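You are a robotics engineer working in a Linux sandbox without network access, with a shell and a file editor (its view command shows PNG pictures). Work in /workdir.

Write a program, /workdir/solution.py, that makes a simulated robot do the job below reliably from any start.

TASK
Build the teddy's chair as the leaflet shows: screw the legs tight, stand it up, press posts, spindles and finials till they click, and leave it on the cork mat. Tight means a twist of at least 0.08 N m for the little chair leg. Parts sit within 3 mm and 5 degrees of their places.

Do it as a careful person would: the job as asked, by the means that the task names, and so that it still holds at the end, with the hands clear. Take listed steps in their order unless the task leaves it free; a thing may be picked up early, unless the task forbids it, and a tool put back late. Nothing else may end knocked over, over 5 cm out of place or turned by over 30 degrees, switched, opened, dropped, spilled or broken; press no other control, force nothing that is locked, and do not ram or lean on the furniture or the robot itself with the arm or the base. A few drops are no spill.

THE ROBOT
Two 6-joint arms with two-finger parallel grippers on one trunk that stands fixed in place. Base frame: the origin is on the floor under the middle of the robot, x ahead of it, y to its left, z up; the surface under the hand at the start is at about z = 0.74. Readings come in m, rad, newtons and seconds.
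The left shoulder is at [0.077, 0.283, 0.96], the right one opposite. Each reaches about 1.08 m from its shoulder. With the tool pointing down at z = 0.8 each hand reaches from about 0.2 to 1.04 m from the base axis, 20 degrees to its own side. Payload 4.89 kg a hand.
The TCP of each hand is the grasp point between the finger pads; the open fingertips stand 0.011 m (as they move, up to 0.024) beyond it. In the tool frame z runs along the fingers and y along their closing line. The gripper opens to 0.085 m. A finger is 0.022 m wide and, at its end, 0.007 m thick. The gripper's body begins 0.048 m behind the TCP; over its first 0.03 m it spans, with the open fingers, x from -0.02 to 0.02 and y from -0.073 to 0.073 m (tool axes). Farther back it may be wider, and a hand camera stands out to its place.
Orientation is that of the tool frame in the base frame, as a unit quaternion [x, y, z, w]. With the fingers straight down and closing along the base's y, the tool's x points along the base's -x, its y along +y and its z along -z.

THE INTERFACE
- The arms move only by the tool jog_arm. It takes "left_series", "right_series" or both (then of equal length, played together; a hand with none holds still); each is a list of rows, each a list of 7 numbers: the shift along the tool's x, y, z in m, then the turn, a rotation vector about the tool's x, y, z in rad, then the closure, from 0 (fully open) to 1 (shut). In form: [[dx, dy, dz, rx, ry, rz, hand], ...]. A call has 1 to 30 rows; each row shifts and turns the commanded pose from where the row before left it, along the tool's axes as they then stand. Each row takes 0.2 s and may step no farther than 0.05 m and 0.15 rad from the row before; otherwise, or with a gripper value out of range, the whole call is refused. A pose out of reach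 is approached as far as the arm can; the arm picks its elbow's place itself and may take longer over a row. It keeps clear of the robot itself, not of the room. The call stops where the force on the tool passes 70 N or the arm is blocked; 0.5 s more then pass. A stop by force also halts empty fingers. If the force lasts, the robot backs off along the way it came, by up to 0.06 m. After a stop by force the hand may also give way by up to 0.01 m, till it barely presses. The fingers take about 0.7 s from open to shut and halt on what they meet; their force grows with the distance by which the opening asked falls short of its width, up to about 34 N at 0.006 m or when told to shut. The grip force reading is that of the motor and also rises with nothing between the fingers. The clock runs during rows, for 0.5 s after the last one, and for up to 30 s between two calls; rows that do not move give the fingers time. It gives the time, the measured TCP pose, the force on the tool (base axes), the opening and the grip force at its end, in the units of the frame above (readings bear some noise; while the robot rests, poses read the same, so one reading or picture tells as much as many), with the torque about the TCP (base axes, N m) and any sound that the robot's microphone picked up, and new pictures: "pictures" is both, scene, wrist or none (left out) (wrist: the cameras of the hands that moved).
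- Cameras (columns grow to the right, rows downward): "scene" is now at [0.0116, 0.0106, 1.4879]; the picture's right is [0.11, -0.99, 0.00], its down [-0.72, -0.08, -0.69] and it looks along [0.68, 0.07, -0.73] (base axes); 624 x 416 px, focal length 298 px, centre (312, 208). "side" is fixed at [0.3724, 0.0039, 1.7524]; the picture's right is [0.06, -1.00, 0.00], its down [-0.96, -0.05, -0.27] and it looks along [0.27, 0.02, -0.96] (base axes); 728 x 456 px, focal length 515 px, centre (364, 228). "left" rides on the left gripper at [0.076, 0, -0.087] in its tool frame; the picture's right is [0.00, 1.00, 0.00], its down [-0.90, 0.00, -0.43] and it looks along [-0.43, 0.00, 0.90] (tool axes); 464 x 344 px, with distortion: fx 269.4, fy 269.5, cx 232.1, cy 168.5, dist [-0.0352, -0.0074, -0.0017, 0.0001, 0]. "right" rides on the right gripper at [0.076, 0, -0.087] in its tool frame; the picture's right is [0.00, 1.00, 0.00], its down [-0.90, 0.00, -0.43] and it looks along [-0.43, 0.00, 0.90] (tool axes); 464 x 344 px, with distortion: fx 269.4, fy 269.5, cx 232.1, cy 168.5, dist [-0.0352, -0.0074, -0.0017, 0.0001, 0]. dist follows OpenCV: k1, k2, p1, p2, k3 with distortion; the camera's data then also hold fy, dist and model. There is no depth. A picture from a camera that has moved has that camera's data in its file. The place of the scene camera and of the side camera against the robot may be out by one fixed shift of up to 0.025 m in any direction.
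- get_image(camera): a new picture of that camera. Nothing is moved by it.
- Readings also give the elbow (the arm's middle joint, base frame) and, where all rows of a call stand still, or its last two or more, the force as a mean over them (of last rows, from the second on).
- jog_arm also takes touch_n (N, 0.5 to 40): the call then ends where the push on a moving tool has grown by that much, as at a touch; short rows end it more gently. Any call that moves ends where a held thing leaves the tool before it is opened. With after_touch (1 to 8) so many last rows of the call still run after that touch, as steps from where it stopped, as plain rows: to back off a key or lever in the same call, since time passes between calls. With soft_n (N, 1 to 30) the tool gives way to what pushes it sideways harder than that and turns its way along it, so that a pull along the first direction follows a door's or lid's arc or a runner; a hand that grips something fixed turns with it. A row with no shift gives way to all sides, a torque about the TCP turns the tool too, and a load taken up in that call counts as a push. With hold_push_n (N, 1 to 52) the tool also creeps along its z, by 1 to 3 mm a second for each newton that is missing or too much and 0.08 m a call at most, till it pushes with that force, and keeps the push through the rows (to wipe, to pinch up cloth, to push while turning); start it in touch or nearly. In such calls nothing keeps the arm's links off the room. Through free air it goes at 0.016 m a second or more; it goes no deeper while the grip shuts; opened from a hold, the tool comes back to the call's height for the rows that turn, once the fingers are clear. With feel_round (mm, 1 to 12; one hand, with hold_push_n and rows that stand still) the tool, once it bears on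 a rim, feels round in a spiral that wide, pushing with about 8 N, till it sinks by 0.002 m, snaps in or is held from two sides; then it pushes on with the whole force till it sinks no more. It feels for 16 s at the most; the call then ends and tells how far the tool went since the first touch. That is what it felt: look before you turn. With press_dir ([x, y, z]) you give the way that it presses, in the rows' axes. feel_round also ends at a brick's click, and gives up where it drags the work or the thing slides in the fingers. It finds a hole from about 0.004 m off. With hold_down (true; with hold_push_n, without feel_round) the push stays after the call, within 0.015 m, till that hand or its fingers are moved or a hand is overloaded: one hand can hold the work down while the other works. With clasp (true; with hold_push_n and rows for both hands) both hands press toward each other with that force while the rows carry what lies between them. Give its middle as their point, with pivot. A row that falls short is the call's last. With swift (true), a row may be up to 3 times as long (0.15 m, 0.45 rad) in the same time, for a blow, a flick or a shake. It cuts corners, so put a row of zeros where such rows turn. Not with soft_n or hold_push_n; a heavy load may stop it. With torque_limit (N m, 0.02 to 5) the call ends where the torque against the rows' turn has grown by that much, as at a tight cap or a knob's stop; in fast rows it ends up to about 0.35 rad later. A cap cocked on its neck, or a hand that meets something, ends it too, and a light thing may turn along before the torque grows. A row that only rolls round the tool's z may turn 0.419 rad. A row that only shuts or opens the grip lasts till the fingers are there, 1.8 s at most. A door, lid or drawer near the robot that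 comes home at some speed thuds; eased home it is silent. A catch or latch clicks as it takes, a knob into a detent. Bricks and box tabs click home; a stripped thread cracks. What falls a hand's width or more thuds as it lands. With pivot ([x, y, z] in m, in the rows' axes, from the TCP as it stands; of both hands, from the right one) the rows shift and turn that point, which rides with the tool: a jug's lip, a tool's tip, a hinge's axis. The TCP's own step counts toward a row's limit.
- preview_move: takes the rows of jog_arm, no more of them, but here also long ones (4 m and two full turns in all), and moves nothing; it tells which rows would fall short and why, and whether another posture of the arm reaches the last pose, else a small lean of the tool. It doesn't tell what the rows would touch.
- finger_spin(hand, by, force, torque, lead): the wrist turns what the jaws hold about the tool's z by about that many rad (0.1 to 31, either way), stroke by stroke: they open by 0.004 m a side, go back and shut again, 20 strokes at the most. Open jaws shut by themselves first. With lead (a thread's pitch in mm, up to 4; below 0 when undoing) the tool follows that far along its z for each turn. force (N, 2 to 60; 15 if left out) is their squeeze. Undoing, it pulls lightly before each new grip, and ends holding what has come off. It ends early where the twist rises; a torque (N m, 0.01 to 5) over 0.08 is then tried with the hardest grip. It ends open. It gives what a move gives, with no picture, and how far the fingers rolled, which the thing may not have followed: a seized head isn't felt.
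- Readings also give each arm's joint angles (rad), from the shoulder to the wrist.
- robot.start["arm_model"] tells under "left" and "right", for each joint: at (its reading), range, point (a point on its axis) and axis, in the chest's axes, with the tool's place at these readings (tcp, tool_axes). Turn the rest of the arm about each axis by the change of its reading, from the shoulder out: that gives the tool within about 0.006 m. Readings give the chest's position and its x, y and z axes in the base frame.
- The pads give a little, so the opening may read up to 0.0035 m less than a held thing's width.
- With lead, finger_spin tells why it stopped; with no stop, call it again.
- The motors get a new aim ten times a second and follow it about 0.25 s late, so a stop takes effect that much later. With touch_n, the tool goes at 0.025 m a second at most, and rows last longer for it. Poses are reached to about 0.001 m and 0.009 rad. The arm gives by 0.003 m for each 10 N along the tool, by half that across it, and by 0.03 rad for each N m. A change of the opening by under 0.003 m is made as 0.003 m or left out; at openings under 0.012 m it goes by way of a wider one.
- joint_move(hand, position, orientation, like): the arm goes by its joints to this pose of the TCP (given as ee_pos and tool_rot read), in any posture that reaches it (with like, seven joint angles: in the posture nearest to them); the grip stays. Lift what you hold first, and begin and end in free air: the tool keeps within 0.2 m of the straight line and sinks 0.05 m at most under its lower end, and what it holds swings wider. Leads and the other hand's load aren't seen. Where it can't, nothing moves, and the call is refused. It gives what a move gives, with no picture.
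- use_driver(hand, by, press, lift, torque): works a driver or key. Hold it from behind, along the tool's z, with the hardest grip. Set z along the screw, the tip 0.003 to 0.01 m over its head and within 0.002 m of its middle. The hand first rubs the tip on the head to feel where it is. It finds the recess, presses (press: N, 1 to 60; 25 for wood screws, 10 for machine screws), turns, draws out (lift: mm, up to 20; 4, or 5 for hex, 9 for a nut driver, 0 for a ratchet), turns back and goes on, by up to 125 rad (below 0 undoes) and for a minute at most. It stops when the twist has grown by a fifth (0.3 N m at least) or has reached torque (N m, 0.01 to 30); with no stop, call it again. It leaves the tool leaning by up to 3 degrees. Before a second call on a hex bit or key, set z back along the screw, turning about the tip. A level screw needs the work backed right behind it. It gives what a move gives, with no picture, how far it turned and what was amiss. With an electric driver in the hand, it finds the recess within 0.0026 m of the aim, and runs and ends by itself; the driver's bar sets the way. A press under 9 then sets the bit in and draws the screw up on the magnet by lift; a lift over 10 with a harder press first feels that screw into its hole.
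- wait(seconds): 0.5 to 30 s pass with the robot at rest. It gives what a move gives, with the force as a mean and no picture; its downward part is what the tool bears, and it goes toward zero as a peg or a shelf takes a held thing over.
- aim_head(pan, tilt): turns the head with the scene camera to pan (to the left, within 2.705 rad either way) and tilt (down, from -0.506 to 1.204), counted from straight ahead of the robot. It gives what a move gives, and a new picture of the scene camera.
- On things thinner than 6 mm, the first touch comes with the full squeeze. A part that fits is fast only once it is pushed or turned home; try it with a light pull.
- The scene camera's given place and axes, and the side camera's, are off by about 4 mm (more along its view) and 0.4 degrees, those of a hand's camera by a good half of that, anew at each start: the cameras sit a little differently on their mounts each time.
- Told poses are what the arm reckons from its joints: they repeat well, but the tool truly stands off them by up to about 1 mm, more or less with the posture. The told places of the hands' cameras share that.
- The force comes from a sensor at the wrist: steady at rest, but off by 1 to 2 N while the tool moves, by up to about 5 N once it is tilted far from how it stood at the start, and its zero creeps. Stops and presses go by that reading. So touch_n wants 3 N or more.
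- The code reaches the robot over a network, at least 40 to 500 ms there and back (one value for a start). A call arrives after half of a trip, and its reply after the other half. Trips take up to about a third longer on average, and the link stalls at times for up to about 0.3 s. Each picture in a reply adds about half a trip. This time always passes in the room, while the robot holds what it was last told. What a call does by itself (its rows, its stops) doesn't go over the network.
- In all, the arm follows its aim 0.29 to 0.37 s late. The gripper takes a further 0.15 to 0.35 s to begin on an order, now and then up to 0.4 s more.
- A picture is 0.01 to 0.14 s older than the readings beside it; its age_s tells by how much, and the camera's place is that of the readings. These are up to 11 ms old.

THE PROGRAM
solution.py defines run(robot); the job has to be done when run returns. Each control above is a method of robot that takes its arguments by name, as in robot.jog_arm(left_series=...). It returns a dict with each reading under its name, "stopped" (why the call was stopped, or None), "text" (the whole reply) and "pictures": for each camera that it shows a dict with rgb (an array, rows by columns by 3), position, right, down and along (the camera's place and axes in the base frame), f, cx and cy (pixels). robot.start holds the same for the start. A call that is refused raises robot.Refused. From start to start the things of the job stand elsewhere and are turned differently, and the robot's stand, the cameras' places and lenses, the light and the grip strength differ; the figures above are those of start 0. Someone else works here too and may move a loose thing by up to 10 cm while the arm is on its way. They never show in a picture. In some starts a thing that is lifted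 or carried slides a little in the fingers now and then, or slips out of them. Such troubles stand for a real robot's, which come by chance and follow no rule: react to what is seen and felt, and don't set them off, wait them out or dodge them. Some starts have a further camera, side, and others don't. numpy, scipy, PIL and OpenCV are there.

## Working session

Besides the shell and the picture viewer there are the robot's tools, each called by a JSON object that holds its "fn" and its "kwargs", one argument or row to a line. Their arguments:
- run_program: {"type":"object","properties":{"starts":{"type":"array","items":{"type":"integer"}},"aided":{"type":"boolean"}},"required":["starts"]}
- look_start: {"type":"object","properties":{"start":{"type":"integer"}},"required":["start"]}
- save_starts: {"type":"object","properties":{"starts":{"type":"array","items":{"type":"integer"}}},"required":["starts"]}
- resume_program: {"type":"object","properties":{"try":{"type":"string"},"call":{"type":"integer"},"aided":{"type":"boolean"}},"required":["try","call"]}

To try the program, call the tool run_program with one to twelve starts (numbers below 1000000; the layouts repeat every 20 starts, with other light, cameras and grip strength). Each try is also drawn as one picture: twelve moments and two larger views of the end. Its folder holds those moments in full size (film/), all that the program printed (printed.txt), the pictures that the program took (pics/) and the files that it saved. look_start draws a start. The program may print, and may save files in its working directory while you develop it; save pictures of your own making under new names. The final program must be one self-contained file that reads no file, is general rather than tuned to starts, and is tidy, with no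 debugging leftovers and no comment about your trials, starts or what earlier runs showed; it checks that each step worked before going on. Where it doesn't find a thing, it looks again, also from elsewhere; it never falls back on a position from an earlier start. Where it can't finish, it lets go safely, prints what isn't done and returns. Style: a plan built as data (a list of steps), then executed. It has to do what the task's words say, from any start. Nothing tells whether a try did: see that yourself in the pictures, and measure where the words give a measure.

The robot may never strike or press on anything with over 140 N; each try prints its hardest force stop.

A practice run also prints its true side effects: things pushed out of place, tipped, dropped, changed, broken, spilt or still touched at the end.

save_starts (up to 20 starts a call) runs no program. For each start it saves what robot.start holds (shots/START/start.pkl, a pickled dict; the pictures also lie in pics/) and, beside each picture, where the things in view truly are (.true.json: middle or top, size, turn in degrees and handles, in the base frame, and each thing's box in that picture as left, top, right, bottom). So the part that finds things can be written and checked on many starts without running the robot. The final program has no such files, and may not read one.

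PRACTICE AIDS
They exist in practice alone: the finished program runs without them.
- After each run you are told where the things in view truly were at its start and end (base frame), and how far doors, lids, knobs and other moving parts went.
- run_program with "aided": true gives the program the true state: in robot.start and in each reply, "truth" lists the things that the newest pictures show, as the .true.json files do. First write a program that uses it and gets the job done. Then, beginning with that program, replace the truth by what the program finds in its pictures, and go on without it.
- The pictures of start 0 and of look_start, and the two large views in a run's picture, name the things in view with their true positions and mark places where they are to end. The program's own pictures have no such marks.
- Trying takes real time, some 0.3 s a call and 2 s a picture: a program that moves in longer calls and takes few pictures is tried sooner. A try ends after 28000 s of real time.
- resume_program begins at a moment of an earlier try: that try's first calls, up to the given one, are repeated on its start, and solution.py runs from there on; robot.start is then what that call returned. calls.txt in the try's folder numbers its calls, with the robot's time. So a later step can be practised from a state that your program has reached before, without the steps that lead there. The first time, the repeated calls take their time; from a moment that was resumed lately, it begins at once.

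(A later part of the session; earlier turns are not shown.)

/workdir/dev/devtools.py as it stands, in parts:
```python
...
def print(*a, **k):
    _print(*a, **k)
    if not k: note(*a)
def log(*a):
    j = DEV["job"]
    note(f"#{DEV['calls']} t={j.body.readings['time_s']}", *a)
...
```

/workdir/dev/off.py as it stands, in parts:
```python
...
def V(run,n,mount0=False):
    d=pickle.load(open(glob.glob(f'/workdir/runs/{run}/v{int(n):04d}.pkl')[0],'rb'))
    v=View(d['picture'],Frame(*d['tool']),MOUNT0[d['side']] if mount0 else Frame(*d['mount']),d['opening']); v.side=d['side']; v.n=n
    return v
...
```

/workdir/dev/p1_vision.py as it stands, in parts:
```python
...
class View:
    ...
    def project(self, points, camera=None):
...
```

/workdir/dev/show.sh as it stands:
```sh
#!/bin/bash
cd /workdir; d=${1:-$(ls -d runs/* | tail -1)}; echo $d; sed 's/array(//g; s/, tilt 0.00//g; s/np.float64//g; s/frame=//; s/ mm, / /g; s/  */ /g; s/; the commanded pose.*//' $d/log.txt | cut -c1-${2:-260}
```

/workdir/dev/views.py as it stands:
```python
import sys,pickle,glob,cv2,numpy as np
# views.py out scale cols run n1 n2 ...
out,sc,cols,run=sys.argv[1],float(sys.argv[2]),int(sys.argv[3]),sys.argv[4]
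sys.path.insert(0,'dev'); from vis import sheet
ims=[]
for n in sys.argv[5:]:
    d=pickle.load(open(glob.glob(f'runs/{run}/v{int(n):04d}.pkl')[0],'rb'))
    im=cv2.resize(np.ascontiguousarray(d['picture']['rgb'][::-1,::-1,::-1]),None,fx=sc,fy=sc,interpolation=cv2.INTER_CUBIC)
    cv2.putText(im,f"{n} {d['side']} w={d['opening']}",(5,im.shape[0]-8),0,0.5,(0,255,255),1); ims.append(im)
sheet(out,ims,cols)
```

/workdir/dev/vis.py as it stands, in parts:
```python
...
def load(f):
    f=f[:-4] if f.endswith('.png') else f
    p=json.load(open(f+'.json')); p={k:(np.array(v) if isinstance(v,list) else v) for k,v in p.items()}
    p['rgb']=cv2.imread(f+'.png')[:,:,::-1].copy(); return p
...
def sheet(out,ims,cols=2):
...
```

```bash
cd /workdir && for s in 1 6 11 15 17; do echo == $s; bash dev/show.sh runs/022_start$s 260 | grep -E "TRUELOST|freely|closely|TRUEPART|grasp|: a |: the|: some" | sed "s/'size[^]]*\], //; s/'name': //; s/, shares.*//" | cut -c1-170 | awk '!seen[$0]++' | head -32; done
```

```text
== 1
#78 t=162.7 turned 25.2 [-0.38 -0.32 -1. ] [ 0.12 -0.08 -0.08] stopped in row 14 (left hand): the torque grew by the amount asked
#131 t=264.9 turned 25.23 [ 0.2 -0.36 -1.9 ] [-0.06 -0.06 -0.05] stopped in row 14 (left hand): the torque grew by the amount asked
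 TRUELOST 2 {'little chair leg', 'centre': [0.559, 0.078, 0.751], 'yaw': 161.0, 'tilt': 89, 'foot_top_z': [0.735, 0.766]}
#179 t=353.4 freely [(1.57, 0.81), (0.73, 0.31)]
#179 t=353.4 closely left Fit([577.6 133.7 751.9] yaw -107.94, tilt 91.00, share=0.8083333333333333
 TRUEPART [([-0.74, -0.51, 0.1 ]), 161.0, 89)] mine [559.74 78.51 750.9 ] [-0.31 -0.95 -0.02] 91
#179 t=353.4 grasp 4.6 left [ 4.31 13.32 25. ] [-0.31 -0.95 0. ] [-0. -0. -0.] (91.511275440437, 0.3304806969827999)
 TRUEPART [([ 0.21, -0.8 , 0.62]), -149.0, 135)] mine [ 724.79 213.8 1007.38] [-0. -0.71 0.71] 45
#242 t=493.0 turned 25.35 [ 0.5 0.36 -0.2 ] [ 0.06 -0.14 -0.03] stopped in row 2 (right hand): the torque grew by the amount asked
 TRUELOST 3 {'little chair leg', 'centre': [0.764, 0.054, 0.751], 'yaw': -39.0, 'tilt': 91, 'foot_top_z': [0.739, 0.763]}
#290 t=583.2 freely [(0.39, 0.27), (0.38, 0.25)]
#290 t=583.2 closely left Fit([802.6 102.3 747.4] yaw -127.90, tilt 86.43, share=0.2680851063829787
 TRUEPART [([-3. , -2.64, 0.01]), -39.0, 91)] mine [767. 56.64 750.99] [-0.61 -0.79 0.06] 86
screw in part 4 (leg): a leg is not to be found
#328 t=652.2 freely [(0.42, 0.28), (0.4, 0.27)]
#328 t=652.2 closely left Fit([802.2 98. 748.5] yaw -127.46, tilt 88.48, share=0.2803347280334728
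 TRUEPART [([-2.96, 1.98, 0.92]), -39.0, 91)] mine [766.96 52.02 750.08] [-0.61 -0.79 0.03] 88
#366 t=724.5 freely [(0.37, 0.23), (0.38, 0.25)]
#366 t=724.5 closely left Fit([795.1 93. 751.9] yaw 51.81, tilt 92.92, share=0.2510822510822511
 TRUEPART [([4.76, 6.52, 2.09]), -39.0, 91)] mine [759.24 47.48 748.91] [-0.62 -0.78 -0.05] 93
#404 t=795.8 freely [(0.42, 0.26), (0.32, 0.22)]
#404 t=795.8 closely left Fit([797.1 95. 749.5] yaw -127.77, tilt 88.15, share=0.2644628099173554
 TRUEPART [([ 2.41, 4.82, -0.34]), -39.0, 91)] mine [761.59 49.18 751.34] [-0.61 -0.79 0.03] 88
#442 t=864.7 freely [(0.44, 0.27), (0.43, 0.3)]
#442 t=864.7 closely left Fit([796.5 94.8 749.8] yaw -126.07, tilt 86.66, share=0.2697095435684647
 TRUEPART [([ 1.58, 5.99, -2.16]), -39.0, 91)] mine [762.42 48.01 753.16] [-0.59 -0.81 0.06] 87
#480 t=933.7 freely [(0.38, 0.26), (0.41, 0.29)]
#480 t=933.7 closely left Fit([729.8 7.3 752.6] yaw -127.38, tilt 91.94, share=0.2886178861788618
 TRUEPART [([-0.94, 0.67, 0.41]), -39.0, 91)] mine [764.94 53.33 750.59] [ 0.61 0.79 -0.03] 92
== 6
 TRUELOST 0 {'little chair leg', 'centre': [0.64, 0.001, 0.773], 'yaw': 0.0, 'tilt': 89, 'foot_top_z': [0.76, 0.785]}
#80 t=178.6 freely [(0.7, 0.31), (0.56, 0.28)]
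#80 t=178.6 closely left Fit([641.5 59.6 764.2] yaw -88.60, tilt 79.72, share=0.3133047210300429
 TRUEPART [([-2.92, -1.59, -1.56]), 0.0, 89)] mine [642.92 2.59 774.56] [ 0.02 -0.98 0.18] 80
screw in part 1 (leg): a leg is not to be found
#118 t=257.1 freely [(0.84, 0.39), (0.47, 0.2)]
#118 t=257.1 closely left Fit([644.3 60.3 766.2] yaw -91.03, tilt 81.65, share=0.3875
 TRUEPART [([-3.24, -1.88, -1.67]), 0.0, 89)] mine [643.24 2.88 774.67] [-0.02 -0.99 0.15] 82
#156 t=335.2 freely [(0.83, 0.37), (0.39, 0.18)]
#156 t=335.2 closely left Fit([645.6 60.5 767.6] yaw -92.34, tilt 82.61, share=0.36885245901639346
 TRUEPART [([-3.18, -2.06, -2.02]), 0.0, 89)] mine [643.18 3.06 775.02] [-0.04 -0.99 0.13] 83
#194 t=415.2 freely [(0.52, 0.23), (0.48, 0.26)]
#194 t=415.2 closely left Fit([642.7 53.4 768.6] yaw -91.00, tilt 83.63, share=0.22857142857142856
 TRUEPART [([-1.7 , 5.25, -2.07]), 0.0, 89)] mine [641.7 -4.25 775.07] [-0.02 -0.99 0.11] 84
#232 t=495.2 freely [(0.86, 0.38), (0.48, 0.26)]
#232 t=495.2 closely left Fit([645.6 60.3 768.3] yaw -90.99, tilt 81.87, share=0.38016528925619836
 TRUEPART [([-4.57, -1.86, -3.47]), 0.0, 89)] mine [644.57 2.86 776.47] [-0.02 -0.99 0.14] 82
#270 t=574.1 freely [(1.66, 0.81), (0.58, 0.23)]
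#270 t=574.1 closely left Fit([650.8 58.6 773.2] yaw -100.40, tilt 90.74, share=0.8112449799196787
 TRUEPART [([-0.33, -0.53, 0.53]), 0.0, 89)] mine [640.33 1.53 772.47] [-0.18 -0.98 -0.01] 91
#270 t=574.1 grasp 4.8 left [ 2.98 16.23 42. ] [-0.18 -0.98 0. ] [-0. -0. -0.] (104.17182920951238, 0.21405258464046517)
 TRUEPART [([ 0.02, -0.68, 0.3 ]), -87.0, 135)] mine [ 695.98 292.68 1001.7 ] [ 0. -0.7 0.71] 44
#337 t=728.2 turned 25.4 [ 0.08 0.29 -1.4 ] [-0.05 -0.01 -0.15] stopped in row 4 (right hand): the torque grew by the amount asked
#385 t=833.5 turned 25.16 [ 0.26 -0.09 -0.4 ] [ 0.01 0.11 -0.07] stopped in row 14 (left hand): the torque grew by the amount asked
#394 t=856.6 TEXT stopped in row 12 (left hand): the held thing left the tool
screw in part 3 (leg): the left hand lost what it held
 TRUELOST 2 {'little chair leg', 'centre': [0.374, 0.262, 0.011], 'yaw': 124.0, 'tilt': 89, 'foot_top_z': [-0.005, 0.026]}
screw in part 3 (leg): a leg lies out of reach
== 11
 TRUELOST 0 {'little chair leg', 'centre': [0.704, 0.415, 0.818], 'yaw': -80.0, 'tilt': 180, 'foot_top_z': [0.751, 0.885]}
#84 t=190.5 freely [(1.65, 0.91), (0.67, 0.34)]
#84 t=190.5 closely left Fit([704.9 415.2 759.5] yaw -80.00, tilt 0.08, share=0.9057591623036649
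 TRUEPART [([-0.96, -0.24, 0.5 ]), -80.0, 180)] mine [704.96 415.24 817.5 ] [ 0. -0. 1.] 0
#84 t=190.5 grasp 5.3 left [ -0. -0. 111.] [ 0. 0. -1.] [ 0.16 -0.01 120. ] (-135.2411016980966, 0.2628121838087307)
#133 t=323.4 turned 25.34 [ 0.69 -0.35 -0.9 ] [ 0.05 -0.1 -0.06] stopped in row 2 (left hand): the torque grew by the amount asked
#172 t=414.1 turned 25.18 [ 0.34 -0.18 -0.4 ] [ 0.08 -0.09 -0.13] stopped in row 14 (left hand): the torque grew by the amount asked
#183 t=442.2 TEXT stopped in row 1 (left hand): the held thing left the tool
screw in part 3 (leg): the left hand lost what it held
 TRUELOST 2 {'little chair leg', 'centre': [0.518, -0.002, 0.76], 'yaw': -110.0, 'tilt': 77, 'foot_top_z': [0.734, 0.786]}
#221 t=521.3 freely [(1.57, 0.81), (0.65, 0.28)]
#221 t=521.3 closely left Fit([571.5 -21.1 773.1] yaw 160.54, tilt 103.57, share=0.8097165991902834
 TRUEPART [([-0.29, 0.36, 0.46]), -110.0, 77)] mine [518.29 -2.36 759.54] [-0.92 0.32 -0.23] 104
#221 t=521.3 grasp 4.8 left [15.12 -5.33 37.7 ] [-0.91 0.32 0.26] [-0. 0. -0.] (11.074098149350823, 0.2822419131056344)
 TRUEPART [([0.27, 0.77, 1.55]), 1.0, 128)] mine [692.73 357.23 999.45] [-0. -0.79 0.62] 52
#280 t=688.0 turned 25.39 [ 0.06 0.17 -1.6 ] [-0.06 -0.01 -0.1 ] stopped in row 4 (right hand): the torque grew by the amount asked
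#328 t=791.1 turned 25.11 [-0.18 -0.24 -0.7 ] [ 0. 0.04 -0.09] stopped in row 14 (left hand): the torque grew by the amount asked
 TRUELOST 4 {'back post', 'centre': [0.651, -0.029, 0.896], 'yaw': -146.0, 'tilt': 90, 'foot_top_z': [0.884, 0.907]}
#408 t=979.3 freely [(1.72, 0.88), (0.77, 0.32)]
#408 t=979.3 closely left Fit([687.1 -81. 895.5] yaw 124.49, tilt 89.89, share=0.8846153846153846
 TRUEPART [([ 0.09, -0.71, 0.37]), -146.0, 90)] mine [650.91 -28.29 895.63] [-0.57 0.82 0. ] 90
#408 t=979.3 grasp 4.7 left [ 9.34 -13.6 52. ] [-0.57 0.82 0. ] [-0. 0. 0.] (-27.7313014749774, 0.14549446385110187)
 TRUEPART [([0.47, 0.81, 0.69]), 27.0, 45)] mine [694.53 358.19 997.31] [ 0. -0.71 0.71] 45
 TRUELOST 7 {'short arm post', 'centre': [0.654, -0.17, 0.755], 'yaw': 12.0, 'tilt': 101, 'foot_top_z': [0.736, 0.774]}
#528 t=1258.0 freely [(0.3, 0.29), (0.32, 0.29)]
#528 t=1258.0 closely right Fit([ 673.6 -166. 751.4] yaw 12.46, tilt 78.76, share=0.2918918918918919
 TRUEPART [([ 8.17, 2.15, -2.03]), 12.0, 101)] mine [ 645.83 -172.15 757.03] [-0.96 -0.21 0.19] 79
press in part 8 (short post): a short post is not to be found
#567 t=1352.9 freely [(0.35, 0.3), (0.27, 0.24)]
#567 t=1352.9 closely right Fit([ 631.3 -180.1 764.6] yaw 21.30, tilt 108.78, share=0.29891304347826086
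 TRUEPART [([-2.77, -0.21, -0.22]), 12.0, 101)] mine [ 656.77 -169.79 755.22] [ 0.88 0.36 -0.32] 109
#606 t=1449.8 freely [(0.34, 0.31), (0.47, 0.37)]
== 15
 TRUELOST 0 {'little chair leg', 'centre': [0.553, 0.2, 0.765], 'yaw': -173.0, 'tilt': 73, 'foot_top_z': [0.733, 0.798]}
#80 t=183.3 freely [(1.42, 0.76), (0.52, 0.27)]
#80 t=183.3 closely left Fit([554.7 255.1 782.3] yaw -91.08, tilt 106.80, share=0.7644444444444445
 TRUEPART [([ 0.18, 0.44, -0.54]), -173.0, 73)] mine [552.82 199.56 765.54] [-0.03 -0.96 -0.29] 107
screw in part 1 (leg): a leg lies where no hand gets at it
#89 t=210.7 freely [(1.48, 0.78), (0.68, 0.27)]
#89 t=210.7 closely left Fit([554.4 255. 782.7] yaw 171.65, tilt 107.06, share=0.782051282051282
 TRUEPART [([ 0.21, 0.45, -0.65]), -173.0, 73)] mine [552.79 199.55 765.65] [-0.03 -0.96 -0.29] 107
#89 t=210.7 grasp 16.4 left [ 0.65 22.27 46.78] [-0.03 -0.87 -0.5 ] [ 3.37 114.67 35.21] (125.01260482247454, 0.2928685305266251)
 TRUEPART [([ 0.05, -1.32, 0.33]), 155.0, 150)] mine [654.95 296.32 993.67] [ 0.01 -0.49 0.87] 30
screw in part 1 (leg): a leg has slid too far to be passed on
#119 t=319.9 freely [(1.47, 0.76), (0.69, 0.26)]
#119 t=319.9 closely left Fit([618.1 487.8 750.2] yaw -9.52, tilt 90.42, share=0.756198347107438
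 TRUEPART [([-0.33, -0.19, 0.19]), -99.0, 89)] mine [675.33 478.19 749.81] [ 0.99 -0.17 -0.01] 90
#119 t=319.9 grasp 4.8 left [-16.27 2.73 42. ] [ 0.99 -0.17 0. ] [ 0. -0. -0.] (152.60880622099214, 0.3235781312579215)
 TRUEPART [([ 1.02, -1.31, 0.77]), 159.0, 134)] mine [654.98 298.31 999.23] [ 0.01 -0.72 0.7 ] 46
#176 t=457.7 turned 25.21 [ 0.66 -0.01 -0.7 ] [ 0.08 0.08 -0.11] stopped in row 2 (right hand): the torque grew by the amount asked
 TRUELOST 1 {'little chair leg', 'centre': [0.731, 0.234, 0.784], 'yaw': 149.0, 'tilt': 104, 'foot_top_z': [0.755, 0.812]}
#217 t=547.9 freely [(0.37, 0.24), (0.37, 0.24)]
#217 t=547.9 closely left Fit([692.1 253.9 802.7] yaw 150.00, tilt 108.77, share=0.24034334763948498
 TRUEPART [([-8.72, 7.46, -0.03]), 149.0, 104)] mine [739.72 226.54 784.03] [ 0.82 -0.47 -0.32] 109
screw in part 2 (leg): a leg is not to be found
#257 t=634.0 freely [(0.35, 0.22), (0.31, 0.22)]
#257 t=634.0 closely left Fit([757.5 213. 773.5] yaw 149.97, tilt 71.01, share=0.2233502538071066
 TRUEPART [([21.07, -6.31, -8.33]), 149.0, 104)] mine [709.93 240.31 792.33] [-0.82 0.47 0.33] 71
#296 t=718.0 freely [(0.3, 0.18), (0.38, 0.24)]
#296 t=718.0 closely left Fit([681.1 256.8 808.1] yaw 150.67, tilt 110.24, share=0.23555555555555555
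 TRUEPART [([ 2.39, 3.73, -4.08]), 149.0, 104)] mine [728.61 230.27 788.08] [ 0.82 -0.46 -0.35] 110
#335 t=804.0 freely [(0.39, 0.26), (0.32, 0.23)]
#335 t=804.0 closely left Fit([767.2 209.9 768.5] yaw 153.83, tilt 71.24, share=0.25853658536585367
 TRUEPART [([13.28, 0.36, -3.14]), 149.0, 104)] mine [717.72 233.64 787.14] [-0.85 0.41 0.32] 71
#374 t=886.4 freely [(0.36, 0.21), (0.36, 0.25)]
== 17
#75 t=181.3 turned 25.17 [-0.26 -0.04 -1.8 ] [0.06 0.17 0.06] stopped in row 14 (left hand): the torque grew by the amount asked
#129 t=299.5 turned 25.2 [ 0.4 -0.4 -2. ] [ 0.04 0.01 -0.06] stopped in row 14 (left hand): the torque grew by the amount asked
#168 t=390.1 turned 25.19 [ 0.03 -0.6 -1.7 ] [-0.05 0.07 -0.05] stopped in row 13 (left hand): the torque grew by the amount asked
#222 t=498.7 turned 25.22 [ 0.9 0.22 -1.5 ] [-0.04 0.04 -0.04] stopped in row 14 (left hand): the torque grew by the amount asked
 TRUELOST 6 {'short arm post', 'centre': [0.645, -0.345, 0.789], 'yaw': -90.0, 'tilt': 0, 'foot_top_z': [0.748, 0.83]}
#340 t=769.2 freely [(1.51, 0.82), (0.93, 0.39)]
#340 t=769.2 closely right Fit([ 645.4 -345.4 760.3] yaw -90.00, tilt 0.12, share=0.8197674418604651
 TRUEPART [([-0.5 , 0.43, -0.27]), -90.0, 0)] mine [ 645.5 -345.43 789.27] [0. 0. 1.] 0
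#340 t=769.2 grasp 5.4 right [-0. -0. 56.] [ 0. 0. -1.] [ 0.25 0.07 120. ] (-134.51998267899134, 0.3299538179232782)
 TRUELOST 8 {'armrest', 'centre': [0.666, -0.037, 0.892], 'yaw': 39.0, 'tilt': 0, 'foot_top_z': [0.887, 0.897]}
#427 t=993.1 freely [(1.59, 0.88), (1.03, 0.52)]
#427 t=993.1 closely left Fit([665.2 -37. 886.9] yaw 129.02, tilt 0.71, share=0.8816326530612245
 TRUEPART [([ 0.71, -0.04, 0.11]), 39.0, 0)] mine [665.29 -36.96 891.89] [-0.63 0.78 0.01] 1
#427 t=993.1 grasp 7.8 left [-25. 0. 26.] [ 0. 0. -1.] [-0. 0. 0.] (-22.824023794385447, 0.116990812202179)
#472 t=1098.1 freely [(1.66, 0.79), (1.07, 0.52)]
#472 t=1098.1 closely left Fit([714.2 430.6 739.9] yaw -8.63, tilt 0.41, share=0.7899686520376176
 TRUEPART [([0.82, 0.33, 0.06]), -98.0, 0)] mine [714.18 430.67 744.94] [ 0.99 -0.15 0. ] 0
#472 t=1098.1 grasp 4.0 left [ 0. 0. 26.] [ 0. 0. -1.] [ 0. -0. 0.] (159.2403488556812, 0.27305752950854423)
 TRUELOST 10 {'back spindle', 'centre': [0.669, -0.253, 0.757], 'yaw': 6.0, 'tilt': 83, 'foot_top_z': [0.74, 0.773]}
#558 t=1285.0 freely [(0.46, 0.22), (0.47, 0.2)]
#558 t=1285.0 closely right Fit([ 671.8 -314.5 758.3] yaw -84.78, tilt 95.22, share=0.2032967032967033
 TRUEPART [([2.7 , 1.26, 4.25]), 6.0, 83)] mine [ 666.3 -254.26 752.75] [-0.09 0.99 -0.09] 95
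press in part 11 (spindle): a spindle is not to be found
#596 t=1374.0 freely [(0.52, 0.2), (0.62, 0.29)]
#596 t=1374.0 closely right Fit([ 676.4 -318.3 763.8] yaw -84.18, tilt 97.39, share=0.29292929292929293
 TRUEPART [([-1.32, 5.32, 1.05]), 6.0, 83)] mine [ 670.32 -258.32 755.95] [-0.1 0.99 -0.13] 97
#635 t=1464.1 freely [(0.49, 0.27), (0.54, 0.31)]
#635 t=1464.1 closely right Fit([ 676. -305.6 759.8] yaw -82.84, tilt 95.12, share=0.3096446700507614
 TRUEPART [([ 0.58, -7.45, 2.65]), 6.0, 83)] mine [ 668.42 -245.55 754.35] [-0.12 0.99 -0.09] 95
#674 t=1556.5 freely [(0.51, 0.27), (0.45, 0.23)]
#674 t=1556.5 closely right Fit([ 662.7 -200.9 750.4] yaw -85.27, tilt 85.02, share=0.2677595628415301
 TRUEPART [([1.37, 8.18, 1.33]), 6.0, 83)] mine [ 667.63 -261.18 755.67] [ 0.08 -0.99 0.09] 85
```

```bash
cd /workdir && cat > dev/cases.py <<'E'
import glob,pickle,re,ast,numpy as np
def cases(pattern='runs/02[2-9]_start*'):
    """lost-part cases: first group of wide views for each loss, with the true centre and a good close fit if any"""
    out=[]
    for run in sorted(glob.glob('/workdir/'+pattern)):
        try: L=open(run+'/log.txt').read().split('\n')
        except OSError: continue
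        files=sorted(glob.glob(run+'/v*.pkl')); wide=[]
        for f in files:
            d=pickle.load(open(f,'rb'))
            if d['tag']: wide.append((int(f[-8:-4]),d['tag'][1]))
        groups=[]
        for n,k in wide:
            if groups and groups[-1][0]==k and n-groups[-1][1][-1]<5: groups[-1][1].append(n)
            else: groups.append((k,[n]))
        last=0; seen=set()
        for i,l in enumerate(L):
            m=re.match(r'#(\d+)',l)
            if m: last=int(m.group(1))
            if 'TRUELOST' in l:
                k=int(l.split()[1]); t=ast.literal_eval(l[l.index('{'):])
                g=[g for g in groups if g[0]==k and g[1][0]>=last]
                key=(k,tuple(np.round(t['centre'],2)))
                if g and key not in seen:
                    seen.add(key); out.append((run.split('/')[-1],k,g[0][1],t))
    return out
if __name__=='__main__':
    C=cases(); pickle.dump(C,open('/workdir/tmp/cases.pkl','wb'))
    for i,c in enumerate(C): print(i,c[0],c[1],c[2][0],len(c[2]),c[3]['name'],c[3]['centre'],c[3]['yaw'],c[3]['tilt'])
E
python3 dev/cases.py; du -sh runs; df -h /workdir | tail -1
```

```text
0 022_start0 1 93 12 little chair leg [0.909, -0.002, 0.751] -7.0 89
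1 022_start0 7 429 12 short arm post [0.686, -0.173, 0.768] -174.0 90
2 022_start0 8 522 12 armrest [0.584, 0.267, 0.745] 82.0 0
3 022_start0 9 638 12 armrest [0.673, 0.521, 0.745] -70.0 0
4 022_start1 2 147 12 little chair leg [0.559, 0.078, 0.751] 161.0 89
5 022_start1 3 259 12 little chair leg [0.764, 0.054, 0.751] -39.0 91
6 022_start11 0 53 12 little chair leg [0.704, 0.415, 0.818] -80.0 180
7 022_start11 2 190 12 little chair leg [0.518, -0.002, 0.76] -110.0 77
8 022_start11 4 377 12 back post [0.651, -0.029, 0.896] -146.0 90
9 022_start11 7 497 12 short arm post [0.654, -0.17, 0.755] 12.0 101
10 022_start14 0 48 12 little chair leg [0.669, 0.172, 0.768] 78.0 73
11 022_start14 1 156 12 little chair leg [0.68, 0.119, 0.754] -117.0 94
12 022_start15 0 49 12 little chair leg [0.553, 0.2, 0.765] -173.0 73
13 022_start15 1 185 12 little chair leg [0.731, 0.234, 0.784] 149.0 104
14 022_start16 0 50 12 little chair leg [0.194, -0.003, 0.011] 18.0 89
15 022_start17 6 310 12 short arm post [0.645, -0.345, 0.789] -90.0 0
16 022_start17 8 395 12 armrest [0.666, -0.037, 0.892] 39.0 0
17 022_start17 10 527 12 back spindle [0.669, -0.253, 0.757] 6.0 83
18 022_start18 5 280 12 back post [0.81, -0.465, 0.824] -88.0 0
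19 022_start6 0 49 12 little chair leg [0.64, 0.001, 0.773] 0.0 89
20 022_start6 2 400 12 little chair leg [0.374, 0.262, 0.011] 124.0 89
21 022_start7 8 357 12 armrest [0.779, 0.349, 0.774] -12.0 66
22 022_start7 12 644 12 back spindle [0.69, -0.126, 0.746] -111.0 91
23 022_start9 0 48 12 little chair leg [0.393, 0.512, 0.011] 118.0 89
2.2G	runs
/dev/vda        252G  3.7G   78G   5% /
```

```bash
cd /workdir && cat > tmp/c1.py <<'E'
exec(open('/workdir/dev/off.py').read())
C=pickle.load(open('/workdir/tmp/cases.pkl','rb'))
i=int(sys.argv[1]); run,k,ns,t=C[i]
ims=[]
for n in ns:
    v=V(run,n); im=np.clip(v.rgb[...,::-1],0,255).astype(np.uint8).copy()
    p=v.project(np.array(t['centre'])); cv2.circle(im,(int(p[0]),int(p[1])),50,(0,255,0),1)
    ims.append(np.ascontiguousarray(im[::-1,::-1]))
sheet('tmp/o.png',ims,4)
E
python3 tmp/c1.py 17
```

```text
(no output)
```

View /workdir/tmp/o.png

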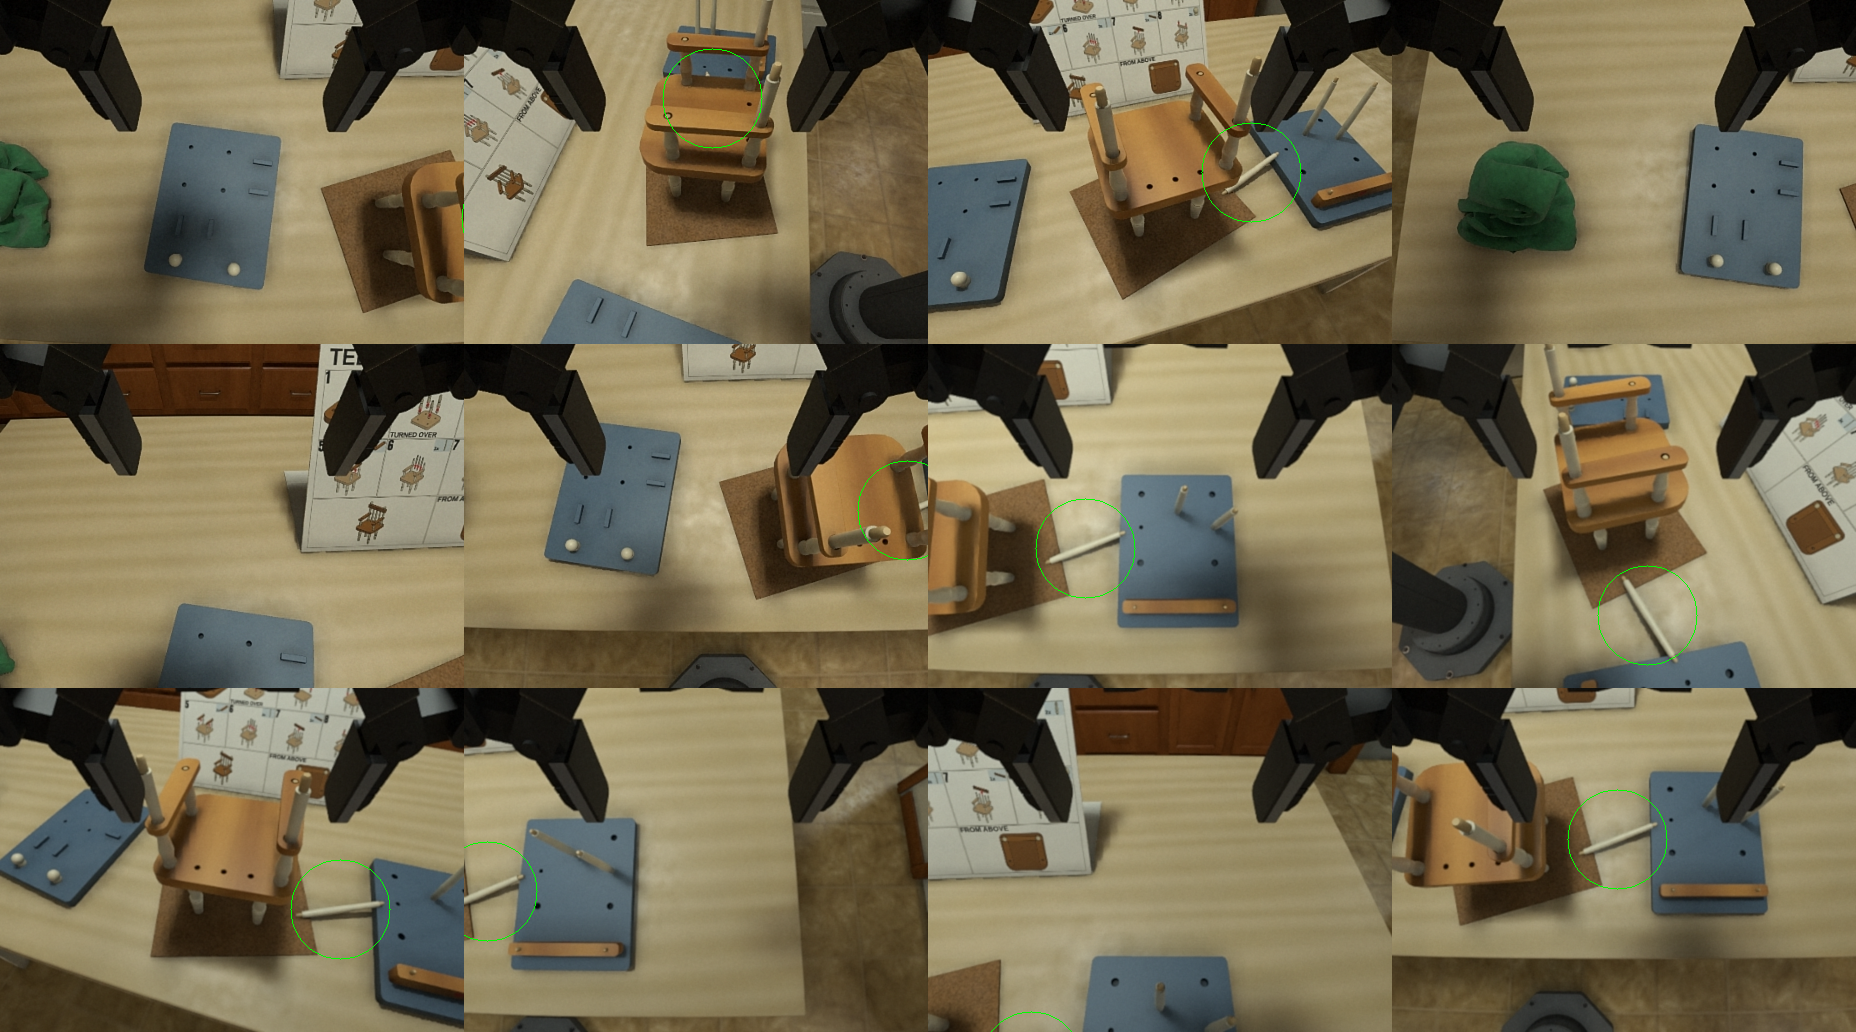

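```bash
cd /workdir && bash dev/show.sh runs/022_start7 230 | sed -n '/STEP 15/,$p' | grep -v "TRUEHELD\| held \|peg\|thread\|tray \| part " | sed "s/'size[^]]*\], //; s/'name': //; s/, shares.*//" | cut -c1-190 | head -75; echo; bash dev/show.sh runs/022_start0 200 | sed -n '/STEP 7/,/STEP 11/p' | grep -v "turned\|tray \| part " | sed "s/'size[^]]*\], //; s/'name': //; s/, shares.*//" | cut -c1-170 | head -50
```

```text
#347 t=768.2 grip 0.0255
#348 t=770.2 INJECT 8 0.3138687105351859 5
#349 t=773.8 TEXT heard: thud
#350 t=776.4 TROUBLE
 TRUE [('mat', [761, -9, 744], -109.0, None), ('seat', [756, -28, 878], 65.0, 0), ('armrest', [802, 270, 773], -93.0, 0), ('armrest', [779, 349, 774], -12.0, 66), ('rail', [680, -305, 777], 
 TRUELOST 8 {'armrest', 'centre': [0.779, 0.349, 0.774], 'yaw': -12.0, 'tilt': 66, 'foot_top_z': [0.759, 0.788]}
#389 t=864.5 freely [(1.67, 0.87), (1.03, 0.5)]
#389 t=864.5 closely left Fit([783.4 347.9 771.3] yaw 78.28, tilt 66.55, share=0.8722466960352423
 TRUEPART [([0.01, 0.05, 0.73]), -12.0, 66)] mine [778.99 348.95 773.27] [ 0.23 0.97 -0.01] 67
#389 t=864.5 grasp 8.8 left [ 50. -20. 5.] [0. 1. 0.] [ 9.16 38.94 -0.46] (-107.76930616983024, 0.07972936748506787)
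#396 t=890.3 grip 0.0099 [-0.73 -0.4 0.05]
#404 t=908.8 TROUBLE
 TRUE [('mat', [761, -9, 744], -109.0, None), ('seat', [756, -28, 878], 65.0, 0), ('armrest', [802, 270, 773], -93.0, 0), ('armrest', [769, 379, 1090], 35.0, 110), ('rail', [680, -305, 777],
#409 t=923.4 laid True [-0.66 -0.17 -1.96]
#416 t=944.3 freely [(1.65, 0.87), (1.3, 0.6)]
#416 t=944.3 closely left Fit([763.2 526.7 752.5] yaw -147.82, tilt 90.63, share=0.8731343283582089
 TRUEPART [([0.14, 0.34, 0.53]), -4.0, 90)] mine [762.86 521.66 752.47] [ 1. -0.06 -0.01] 91
#416 t=944.3 grasp 4.7 left [-50. -14. 5.] [0. 1. 0.] [ 0. -0. -0.] (156.5205446216942, 0.26440658031030706)
#421 t=965.8 grip 0.0099 [ 0.24 0.27 -0.17]
#427 t=983.1 examined 0.87 [ 0.27 0.35 -0.51] 0.6829410238220126
 TRUEPART [([ 0.4 , -0.63, 0.02]), 69.0, 135)] mine [ 770.6 248.63 1124.98] [ 0.94 -0.35 -0. ] 44
#432 t=993.2 taken 0.0255 [0. 0. 1.5] [ 2.4 -1.4 1.9]
#439 t=1011.9 seat 0.88 [755. -28.4 887. ] yaw 155.79 [0.34 0.05 0. ]
#476 t=1072.1 down [-0.16 -0.1 60.46] 0.31999999999999984
#477 t=1074.2 push 8 [722.5 -85.9 969.3] [-0.9 0.3 9.1]
#487 t=1094.2 grip 0.0255
#490 t=1105.4 laid True [0.02 0.12 1.3 ]
#496 t=1121.3 freely [(1.58, 0.73), (1.16, 0.6)]
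#496 t=1121.3 closely left Fit([763.3 522.4 739.8] yaw -3.82, tilt 0.43, share=0.7295597484276729
 TRUEPART [([-0.24, -0.39, 0.25]), -94.0, 0)] mine [763.24 522.39 744.75] [ 1. -0.07 0.01] 0
#496 t=1121.3 grasp 4.0 left [ 0. 0. 26.] [ 0. 0. -1.] [ 0. -0. 0.] (157.6033558552455, 0.2158835311636198)
#507 t=1146.9 grip 0.0255 [ 0.26 -0.49 -1.05]
#508 t=1148.9 INJECT 9 0.43203252584390334 12
#510 t=1153.0 TROUBLE
 TRUE [('mat', [761, -9, 744], -109.0, None), ('seat', [756, -29, 878], 65.0, 0), ('armrest', [764, 477, 1053], -79.0, 1), ('armrest', [723, -86, 952], -115.0, 180), ('rail', [680, -305, 777
#515 t=1164.8 laid True [-1.1 -0.35 -0.24]
#522 t=1186.0 freely [(1.59, 0.74), (1.15, 0.59)]
#522 t=1186.0 closely left Fit([762. 521.8 739.9] yaw -4.03, tilt 0.56, share=0.7429467084639498
 TRUEPART [([-0.01, 0.13, 0.12]), -94.0, 0)] mine [762.01 521.87 744.88] [ 1. -0.07 0.01] 1
#522 t=1186.0 grasp 4.0 left [ 0. 0. 26.] [ 0. 0. -1.] [ 0. -0. 0.] (157.40481697453782, 0.21718396077497581)
#530 t=1208.2 grip 0.0255 [0.39 0.33 0.52]
#536 t=1222.6 seat 0.89 [756.2 -29. 887. ] yaw 155.66 [-1.4 0.02 0. ]
#562 t=1267.6 down [ 0.16 -0.13 59.91] 1.33
#563 t=1269.8 push 8 [777.5 34.9 973.5] [-0.5 -1.5 7.6]
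#573 t=1292.4 grip 0.0103
#576 t=1300.5 seat 0.86 [755.9 -28.4 887. ] yaw 155.82 [ 0.5 -0.38 0. ]
#579 t=1307.5 touch True [ 0.1 -0.03 1.5 ]
#580 t=1309.6 push 13 [716.5 24.7 980.1] [-0.7 0.4 13.2]
#581 t=1311.9 push 21 [716.5 25. 976.4] [-0.6 0.9 16.9]
#588 t=1322.0 seat 0.8 [755.9 -28.3 887. ] yaw 155.99 [ 0.08 -0.12 0. ]
#592 t=1330.4 TEXT heard: snap
#592 t=1330.4 push 25 [ 716. 25.1 1043.6] [-1.1 0.5 22.7]
#603 t=1350.7 grip 0.0103
#606 t=1358.8 seat 0.88 [755.7 -28.1 887. ] yaw 155.74 [ 0.27 -0.08 0. ]
#610 t=1367.0 touch True [0.45 0.41 1.7 ]
#611 t=1369.1 push 13 [703.8 -3.4 979.5] [-0.6 1.1 12.3]
#612 t=1371.3 push 21 [703.5 -3.4 975.6] [-1.1 1.2 17. ]
#619 t=1381.4 seat 0.83 [755.7 -28.4 887. ] yaw 155.76 [-0.09 0.24 0. ]
#624 t=1390.8 TEXT heard: snap
#624 t=1390.8 push 25 [ 703.4 -4.1 1043.6] [-1.1 0.5 24.6]
#634 t=1410.2 grip 0.0103
#635 t=1412.1 INJECT 12 0.43638780746525413 9
#636 t=1415.7 TEXT heard: thud
#637 t=1417.4 TROUBLE
 TRUE [('mat', [761, -9, 744], -109.0, None), ('seat', [756, -28, 878], 65.0, 0), ('armrest', [778, 35, 952], 66.0, 0), ('armrest', [723, -86, 952], -115.0, 180), ('rail', [680, -305, 777], 
 TRUELOST 12 {'back spindle', 'centre': [0.69, -0.126, 0.746], 'yaw': -111.0, 'tilt': 91, 'foot_top_z': [0.736, 0.755]}
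#676 t=1511.0 freely [(1.52, 0.81), (1.26, 0.59)]
#676 t=1511.0 closely left Fit([ 748.4 -146.7 746.5] yaw 161.00, tilt 90.60, share=0.8109452736318408
 TRUEPART [([-1.01, 0.92, 0.14]), -111.0, 91)] mine [ 691.01 -126.92 745.86] [-0.95 0.33 -0.01] 91
#676 t=1511.0 aside [20. 50. 0.]
#678 t=1520.7 seat 0.85 [756.4 -28.3 887. ] yaw 155.54 [-0.65 -0.36 0. ]
#682 t=1530.1 lifted [-0.1 -0.4 -4.8] [ 0.44 0.09 -0.02]
 TRUE [('mat', [761, -9, 744], -109.0, None), ('seat', [755, -26, 905], 66.0, 2)]
#685 t=1536.8 down [0.61 0.33 4.23]
 TRUE [('mat', [761, -9, 744], -109.0, None), ('seat', [777, 24, 880], 66.0, 1)]

#84 t=177.0 grip 0.0205
#85 t=178.7 INJECT 1 0.5833166345081421 9
#86 t=182.0 TEXT heard: thud
#87 t=183.6 TROUBLE
 TRUE [('mat', [718, 102, 744], -110.0, None), ('seat', [720, 103, 753], 71.0, 180), ('armrest', [729, 320, 773], -90.0, 0), ('armrest', [640, 408, 773], 0.0, 0), ('rail'
 TRUELOST 1 {'little chair leg', 'centre': [0.909, -0.002, 0.751], 'yaw': -7.0, 'tilt': 89, 'foot_top_z': [0.738, 0.764]}
#125 t=254.7 freely [(0.9, 0.44), (1.43, 0.8)]
#125 t=254.7 closely right Fit([918.9 55.2 748.6] yaw 81.70, tilt 89.73, share=0.7957446808510639
 TRUEPART [([-1.52, 0.22, 2.16]), -7.0, 89)] mine [910.52 -2.22 748.84] [-0.14 -0.99 0. ] 90
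#125 t=254.7 grasp 12.6 right [ 2.71 18.59 48.8 ] [-0.13 -0.86 -0.5 ] [-0. -0. 0.] (-113.14563156244718, 0.034564540162919655)
#127 t=266.7 TROUBLE
 TRUE [('mat', [718, 102, 744], -110.0, None), ('seat', [720, 103, 753], 71.0, 180), ('armrest', [729, 320, 773], -90.0, 0), ('armrest', [640, 408, 773], 0.0, 0), ('rail'
#138 t=287.2 freely [(1.41, 0.77), (1.04, 0.46)]
#138 t=287.2 closely right Fit([918.3 55. 749.2] yaw 82.93, tilt 90.13, share=0.7668161434977578
 TRUEPART [([-1.31, 0.43, 1.94]), -7.0, 89)] mine [910.31 -2.43 749.06] [-0.14 -0.99 -0. ] 90
#138 t=287.2 grasp 12.6 right [ 2.6 18.6 48.8] [-0.12 -0.86 -0.5 ] [-0. -0. -0.] (-112.70955346387626, 0.03502680051497986)
#140 t=301.1 TROUBLE
 TRUE [('mat', [718, 102, 744], -110.0, None), ('seat', [720, 103, 753], 71.0, 180), ('armrest', [729, 320, 773], -90.0, 0), ('armrest', [640, 408, 773], 0.0, 0), ('rail'
#151 t=321.5 freely [(1.41, 0.79), (0.95, 0.42)]
#151 t=321.5 closely right Fit([917.7 55.1 749.8] yaw 86.38, tilt 90.54, share=0.7892376681614349
 TRUEPART [([-1.2 , 0.38, 1.78]), -7.0, 89)] mine [910.2 -2.38 749.22] [-0.13 -0.99 -0.01] 91
#151 t=321.5 grasp 12.6 right [ 2.44 18.63 48.8 ] [-0.11 -0.86 -0.5 ] [-0. -0. -0.] (-112.12045701594987, 0.03506942870379148)
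#154 t=336.1 TROUBLE
 TRUE [('mat', [718, 102, 744], -110.0, None), ('seat', [720, 103, 753], 71.0, 180), ('armrest', [729, 320, 773], -90.0, 0), ('armrest', [640, 408, 773], 0.0, 0), ('rail'
#165 t=356.5 freely [(1.38, 0.77), (1.03, 0.44)]
#165 t=356.5 closely right Fit([918.2 55.1 749.3] yaw 82.10, tilt 90.01, share=0.7678571428571429
 TRUEPART [([-1.12, 0.39, 1.76]), -7.0, 89)] mine [910.12 -2.39 749.24] [-0.14 -0.99 -0. ] 90
#165 t=356.5 grasp 12.6 right [ 2.61 18.6 48.8 ] [-0.12 -0.86 -0.5 ] [-0. -0. -0.] (-112.77270073911946, 0.035047853130618756)
#170 t=374.1 grip 0.0211 [-0.4 -0.02 3.87]
#178 t=390.7 examined 0.81 [ 2.41 -0.44 -0.74] 1.2223064440730869
 TRUEPART [([0.36, 0.22, 0.51]), -178.0, 149)] mine [680.64 342.78 996.49] [0.01 0.51 0.86] 31
#182 t=400.1 taken 0.0205 [-2.3 -1.6 0.9] [ 1.3 1.4 -1.4]
#187 t=412.0 seat 0.92 [719.5 102.6 762. ] yaw -18.93 [0.91 0.11 0. ]
#187 t=412.0 collar 0.7 [-0.04 -0.2 0. ]
 TRUEHELD [([ 0.47, -0.16, -0.38]), 180)] seat [([ 0.54, 0.37, -9. ]), -0.1, 180)]
#190 t=417.2 touch True [ 0.09 -0.05 3.42]
#225 t=488.3 grip 0.0205
#228 t=494.8 seat 0.89 [720.3 102.8 762. ] yaw -19.02 [0.73 0.45 0. ]
#228 t=494.8 collar 0.6741573033707865 [ 0.15 -0.4 0. ]
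 TRUEHELD [([ 0.42, 0.38, -0.59]), 179)] seat [([-0.29, -0.81, -9. ]), 0.0, 180)]
#239 t=507.0 touch True [ 0.32 -0.13 4. ]
#276 t=579.3 grip 0.0205
#279 t=585.6 seat 0.88 [721.2 102.5 762. ] yaw -18.98 [ 1.01 -0.02 0. ]
#279 t=585.6 collar 0.6382978723404256 [-0.86 0.95 -0. ]
 TRUEHELD [([-1.4 , -0.76, 2.71]), 180)] seat [([-0.24, -0.47, -9. ]), -0.0, 180)]
#282 t=589.8 touch True [-0.42 0.05 11. ]
#283 t=607.1 felt [-1.12 -1.85 6.2 ]
#319 t=673.2 STEP 10 stand the chair up
#319 t=673.2 hang 89.79892951669433 -41.18592516570965 178.98239318641177
#322 t=682.8 seat 0.34 [712.8 107.8 762. ] yaw -25.53 [-9.7 2.34 0. ]
```

```bash
cd /workdir && bash dev/show.sh runs/022_start7 230 | sed -n '/#685/,$p' | grep -v "TRUEHELD\| held \|peg\|thread\|tray \| part \|TRUE \[" | sed "s/'size[^]]*\], //; s/'name': //; s/, shares.*//" | cut -c1-170 | head -24; sed -n '686,712p' runs/022_start7/calls.txt | cut -c1-170; sed -n '126,128p' runs/022_start0/calls.txt | cut -c1-200; ls runs/022_start0 | head -20
```

```text
#685 t=1536.8 down [0.61 0.33 4.23]
#690 t=1551.4 freely [(1.7, 0.9), (1.19, 0.48)]
#690 t=1551.4 closely right Fit([ 747.9 -146.4 746.6] yaw -19.48, tilt 91.03, share=0.900990099009901
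 TRUEPART [([-0.49, 0.53, 0.46]), -111.0, 91)] mine [ 690.49 -126.53 745.54] [-0.94 0.33 -0.02] 91
#697 t=1572.0 TROUBLE
#709 t=1602.4 freely [(1.69, 0.89), (1.22, 0.52)]
#709 t=1602.4 closely right Fit([ 748. -146.5 746.5] yaw -19.42, tilt 91.03, share=0.8866995073891626
 TRUEPART [([-0.6 , 0.66, 0.63]), -111.0, 91)] mine [ 690.6 -126.66 745.37] [-0.94 0.33 -0.02] 91
#709 t=1602.4 aside [0. 0. 0.]
#712 t=1616.2 seat 0.83 [777. 27.9 887. ] yaw 156.52 [ 2.05 -5.88 0. ]
#716 t=1625.3 lifted [-0.8 0.2 -3.9] [-0.2 0.21 0.01]
#719 t=1630.9 down [0.99 0.98 3.64]
#726 t=1642.9 TROUBLE
#741 t=1676.6 freely [(1.65, 0.86), (1.15, 0.45)]
#741 t=1676.6 closely right Fit([ 747.7 -146.5 746.6] yaw -19.44, tilt 91.00, share=0.8564356435643564
 TRUEPART [([-0.35, 0.66, 0.5 ]), -111.0, 91)] mine [ 690.35 -126.66 745.5 ] [-0.94 0.33 -0.02] 91
#741 t=1676.6 aside [0. 0. 0.]
#744 t=1690.2 seat 0.82 [774.5 24.6 887. ] yaw 155.72 [0.94 4.02 0. ]
#749 t=1700.8 lifted [-1.5 0.6 -3.3] [-0.23 0.11 0.02]
#752 t=1706.8 down [-0.27 0.42 2.65]
#759 t=1718.9 TROUBLE
#773 t=1751.9 freely [(1.7, 0.89), (1.21, 0.48)]
#773 t=1751.9 closely right Fit([ 748.2 -146.4 746.3] yaw -19.45, tilt 91.02, share=0.8910891089108911
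 TRUEPART [([-0.78, 0.51, 0.75]), -111.0, 91)] mine [ 690.78 -126.51 745.25] [-0.94 0.33 -0.02] 91
686 1537.2 s get_image
687 1542.5 s jog_arm
688 1543.6 s jog_arm
689 1550.3 s jog_arm
690 1551.4 s jog_arm
691 1555.6 s jog_arm
692 1561.0 s jog_arm
693 1562.5 s jog_arm
694 1567.7 s jog_arm
695 1569.3 s jog_arm
696 1570.4 s jog_arm
697 1572.0 s jog_arm
698 1572.3 s get_image
699 1574.3 s wait
700 1576.0 s jog_arm
701 1577.9 s wait
702 1579.4 s jog_arm
703 1581.1 s jog_arm
704 1583.1 s jog_arm
705 1588.2 s jog_arm
706 1593.4 s jog_arm
707 1594.5 s jog_arm
708 1601.2 s jog_arm
709 1602.4 s jog_arm
710 1612.6 s jog_arm
711 1615.1 s jog_arm
712 1616.2 s jog_arm
126 264.0 s jog_arm
127 266.7 s jog_arm
128 266.8 s get_image
calls.txt
film
film.png
log.txt
pics
printed.txt
solution.py
state_0003.txt
state_0016.txt
state_0018.txt
state_0032.txt
state_0034.txt
state_0078.txt
state_0219.txt
state_0271.txt
state_0319.txt
state_0357.txt
state_0376.txt
state_0396.txt
state_0415.txt
```

```bash
cd /workdir && python3 dev/views.py tmp/o.png 1 3 022_start0 $(ls runs/022_start0 | grep -E "^v0(12[2-9]|13[0-8])" | cut -c2-5 | head -3) $(ls runs/022_start0 | grep -E "^v0(32[0-9])" | cut -c2-5 | head -3); bash dev/show.sh runs/022_start0 200 | sed -n '/#322/,/STEP 11/p' | cut -c1-150 | head -12
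```

```text
#322 t=682.8 seat 0.34 [712.8 107.8 762. ] yaw -25.53 [-9.7 2.34 0. ]
#324 t=687.2 find seat Fit([715.8 117.6 761. ] yaw -34.69, share=0.8368421052631579, shares=[0.99, 0. , 0. , 0. , 0. , 0.81, 0.86, 0.86, 0.69])) [721.
stand the chair up: the seat has moved
#324 t=687.2 TROUBLE
 TRUE [('mat', [720, 103, 744], -110.0, None), ('seat', [716, 117, 753], 55.0, 180), ('armrest', [729, 320, 773], -90.0, 0), ('armrest', [640, 408, 77
#327 t=700.1 hang 90.54984771438092 -221.18592516570965 -165.31192311239752
#329 t=703.9 seat 0.81 [715.6 117.3 762. ] yaw -34.71 [ 0.01 -0.29 0. ]
#334 t=716.9 lifted [ 0.8 0.7 -4.1] [-0.16 0.35 0. ]
 TRUE [('mat', [720, 103, 744], -110.0, None), ('seat', [715, 117, 782], 56.0, 179)]
 TRUE [('mat', [720, 103, 744], -110.0, None), ('seat', [685, 78, 869], -110.0, 179)]
#341 t=730.4 grip 0.0182 [-1.4 -2.5 -0.9] [ 1.7 1.7 -2.2]
 TRUE [('mat', [720, 103, 744], -110.0, None), ('seat', [685, 78, 870], -111.0, 179)]
```

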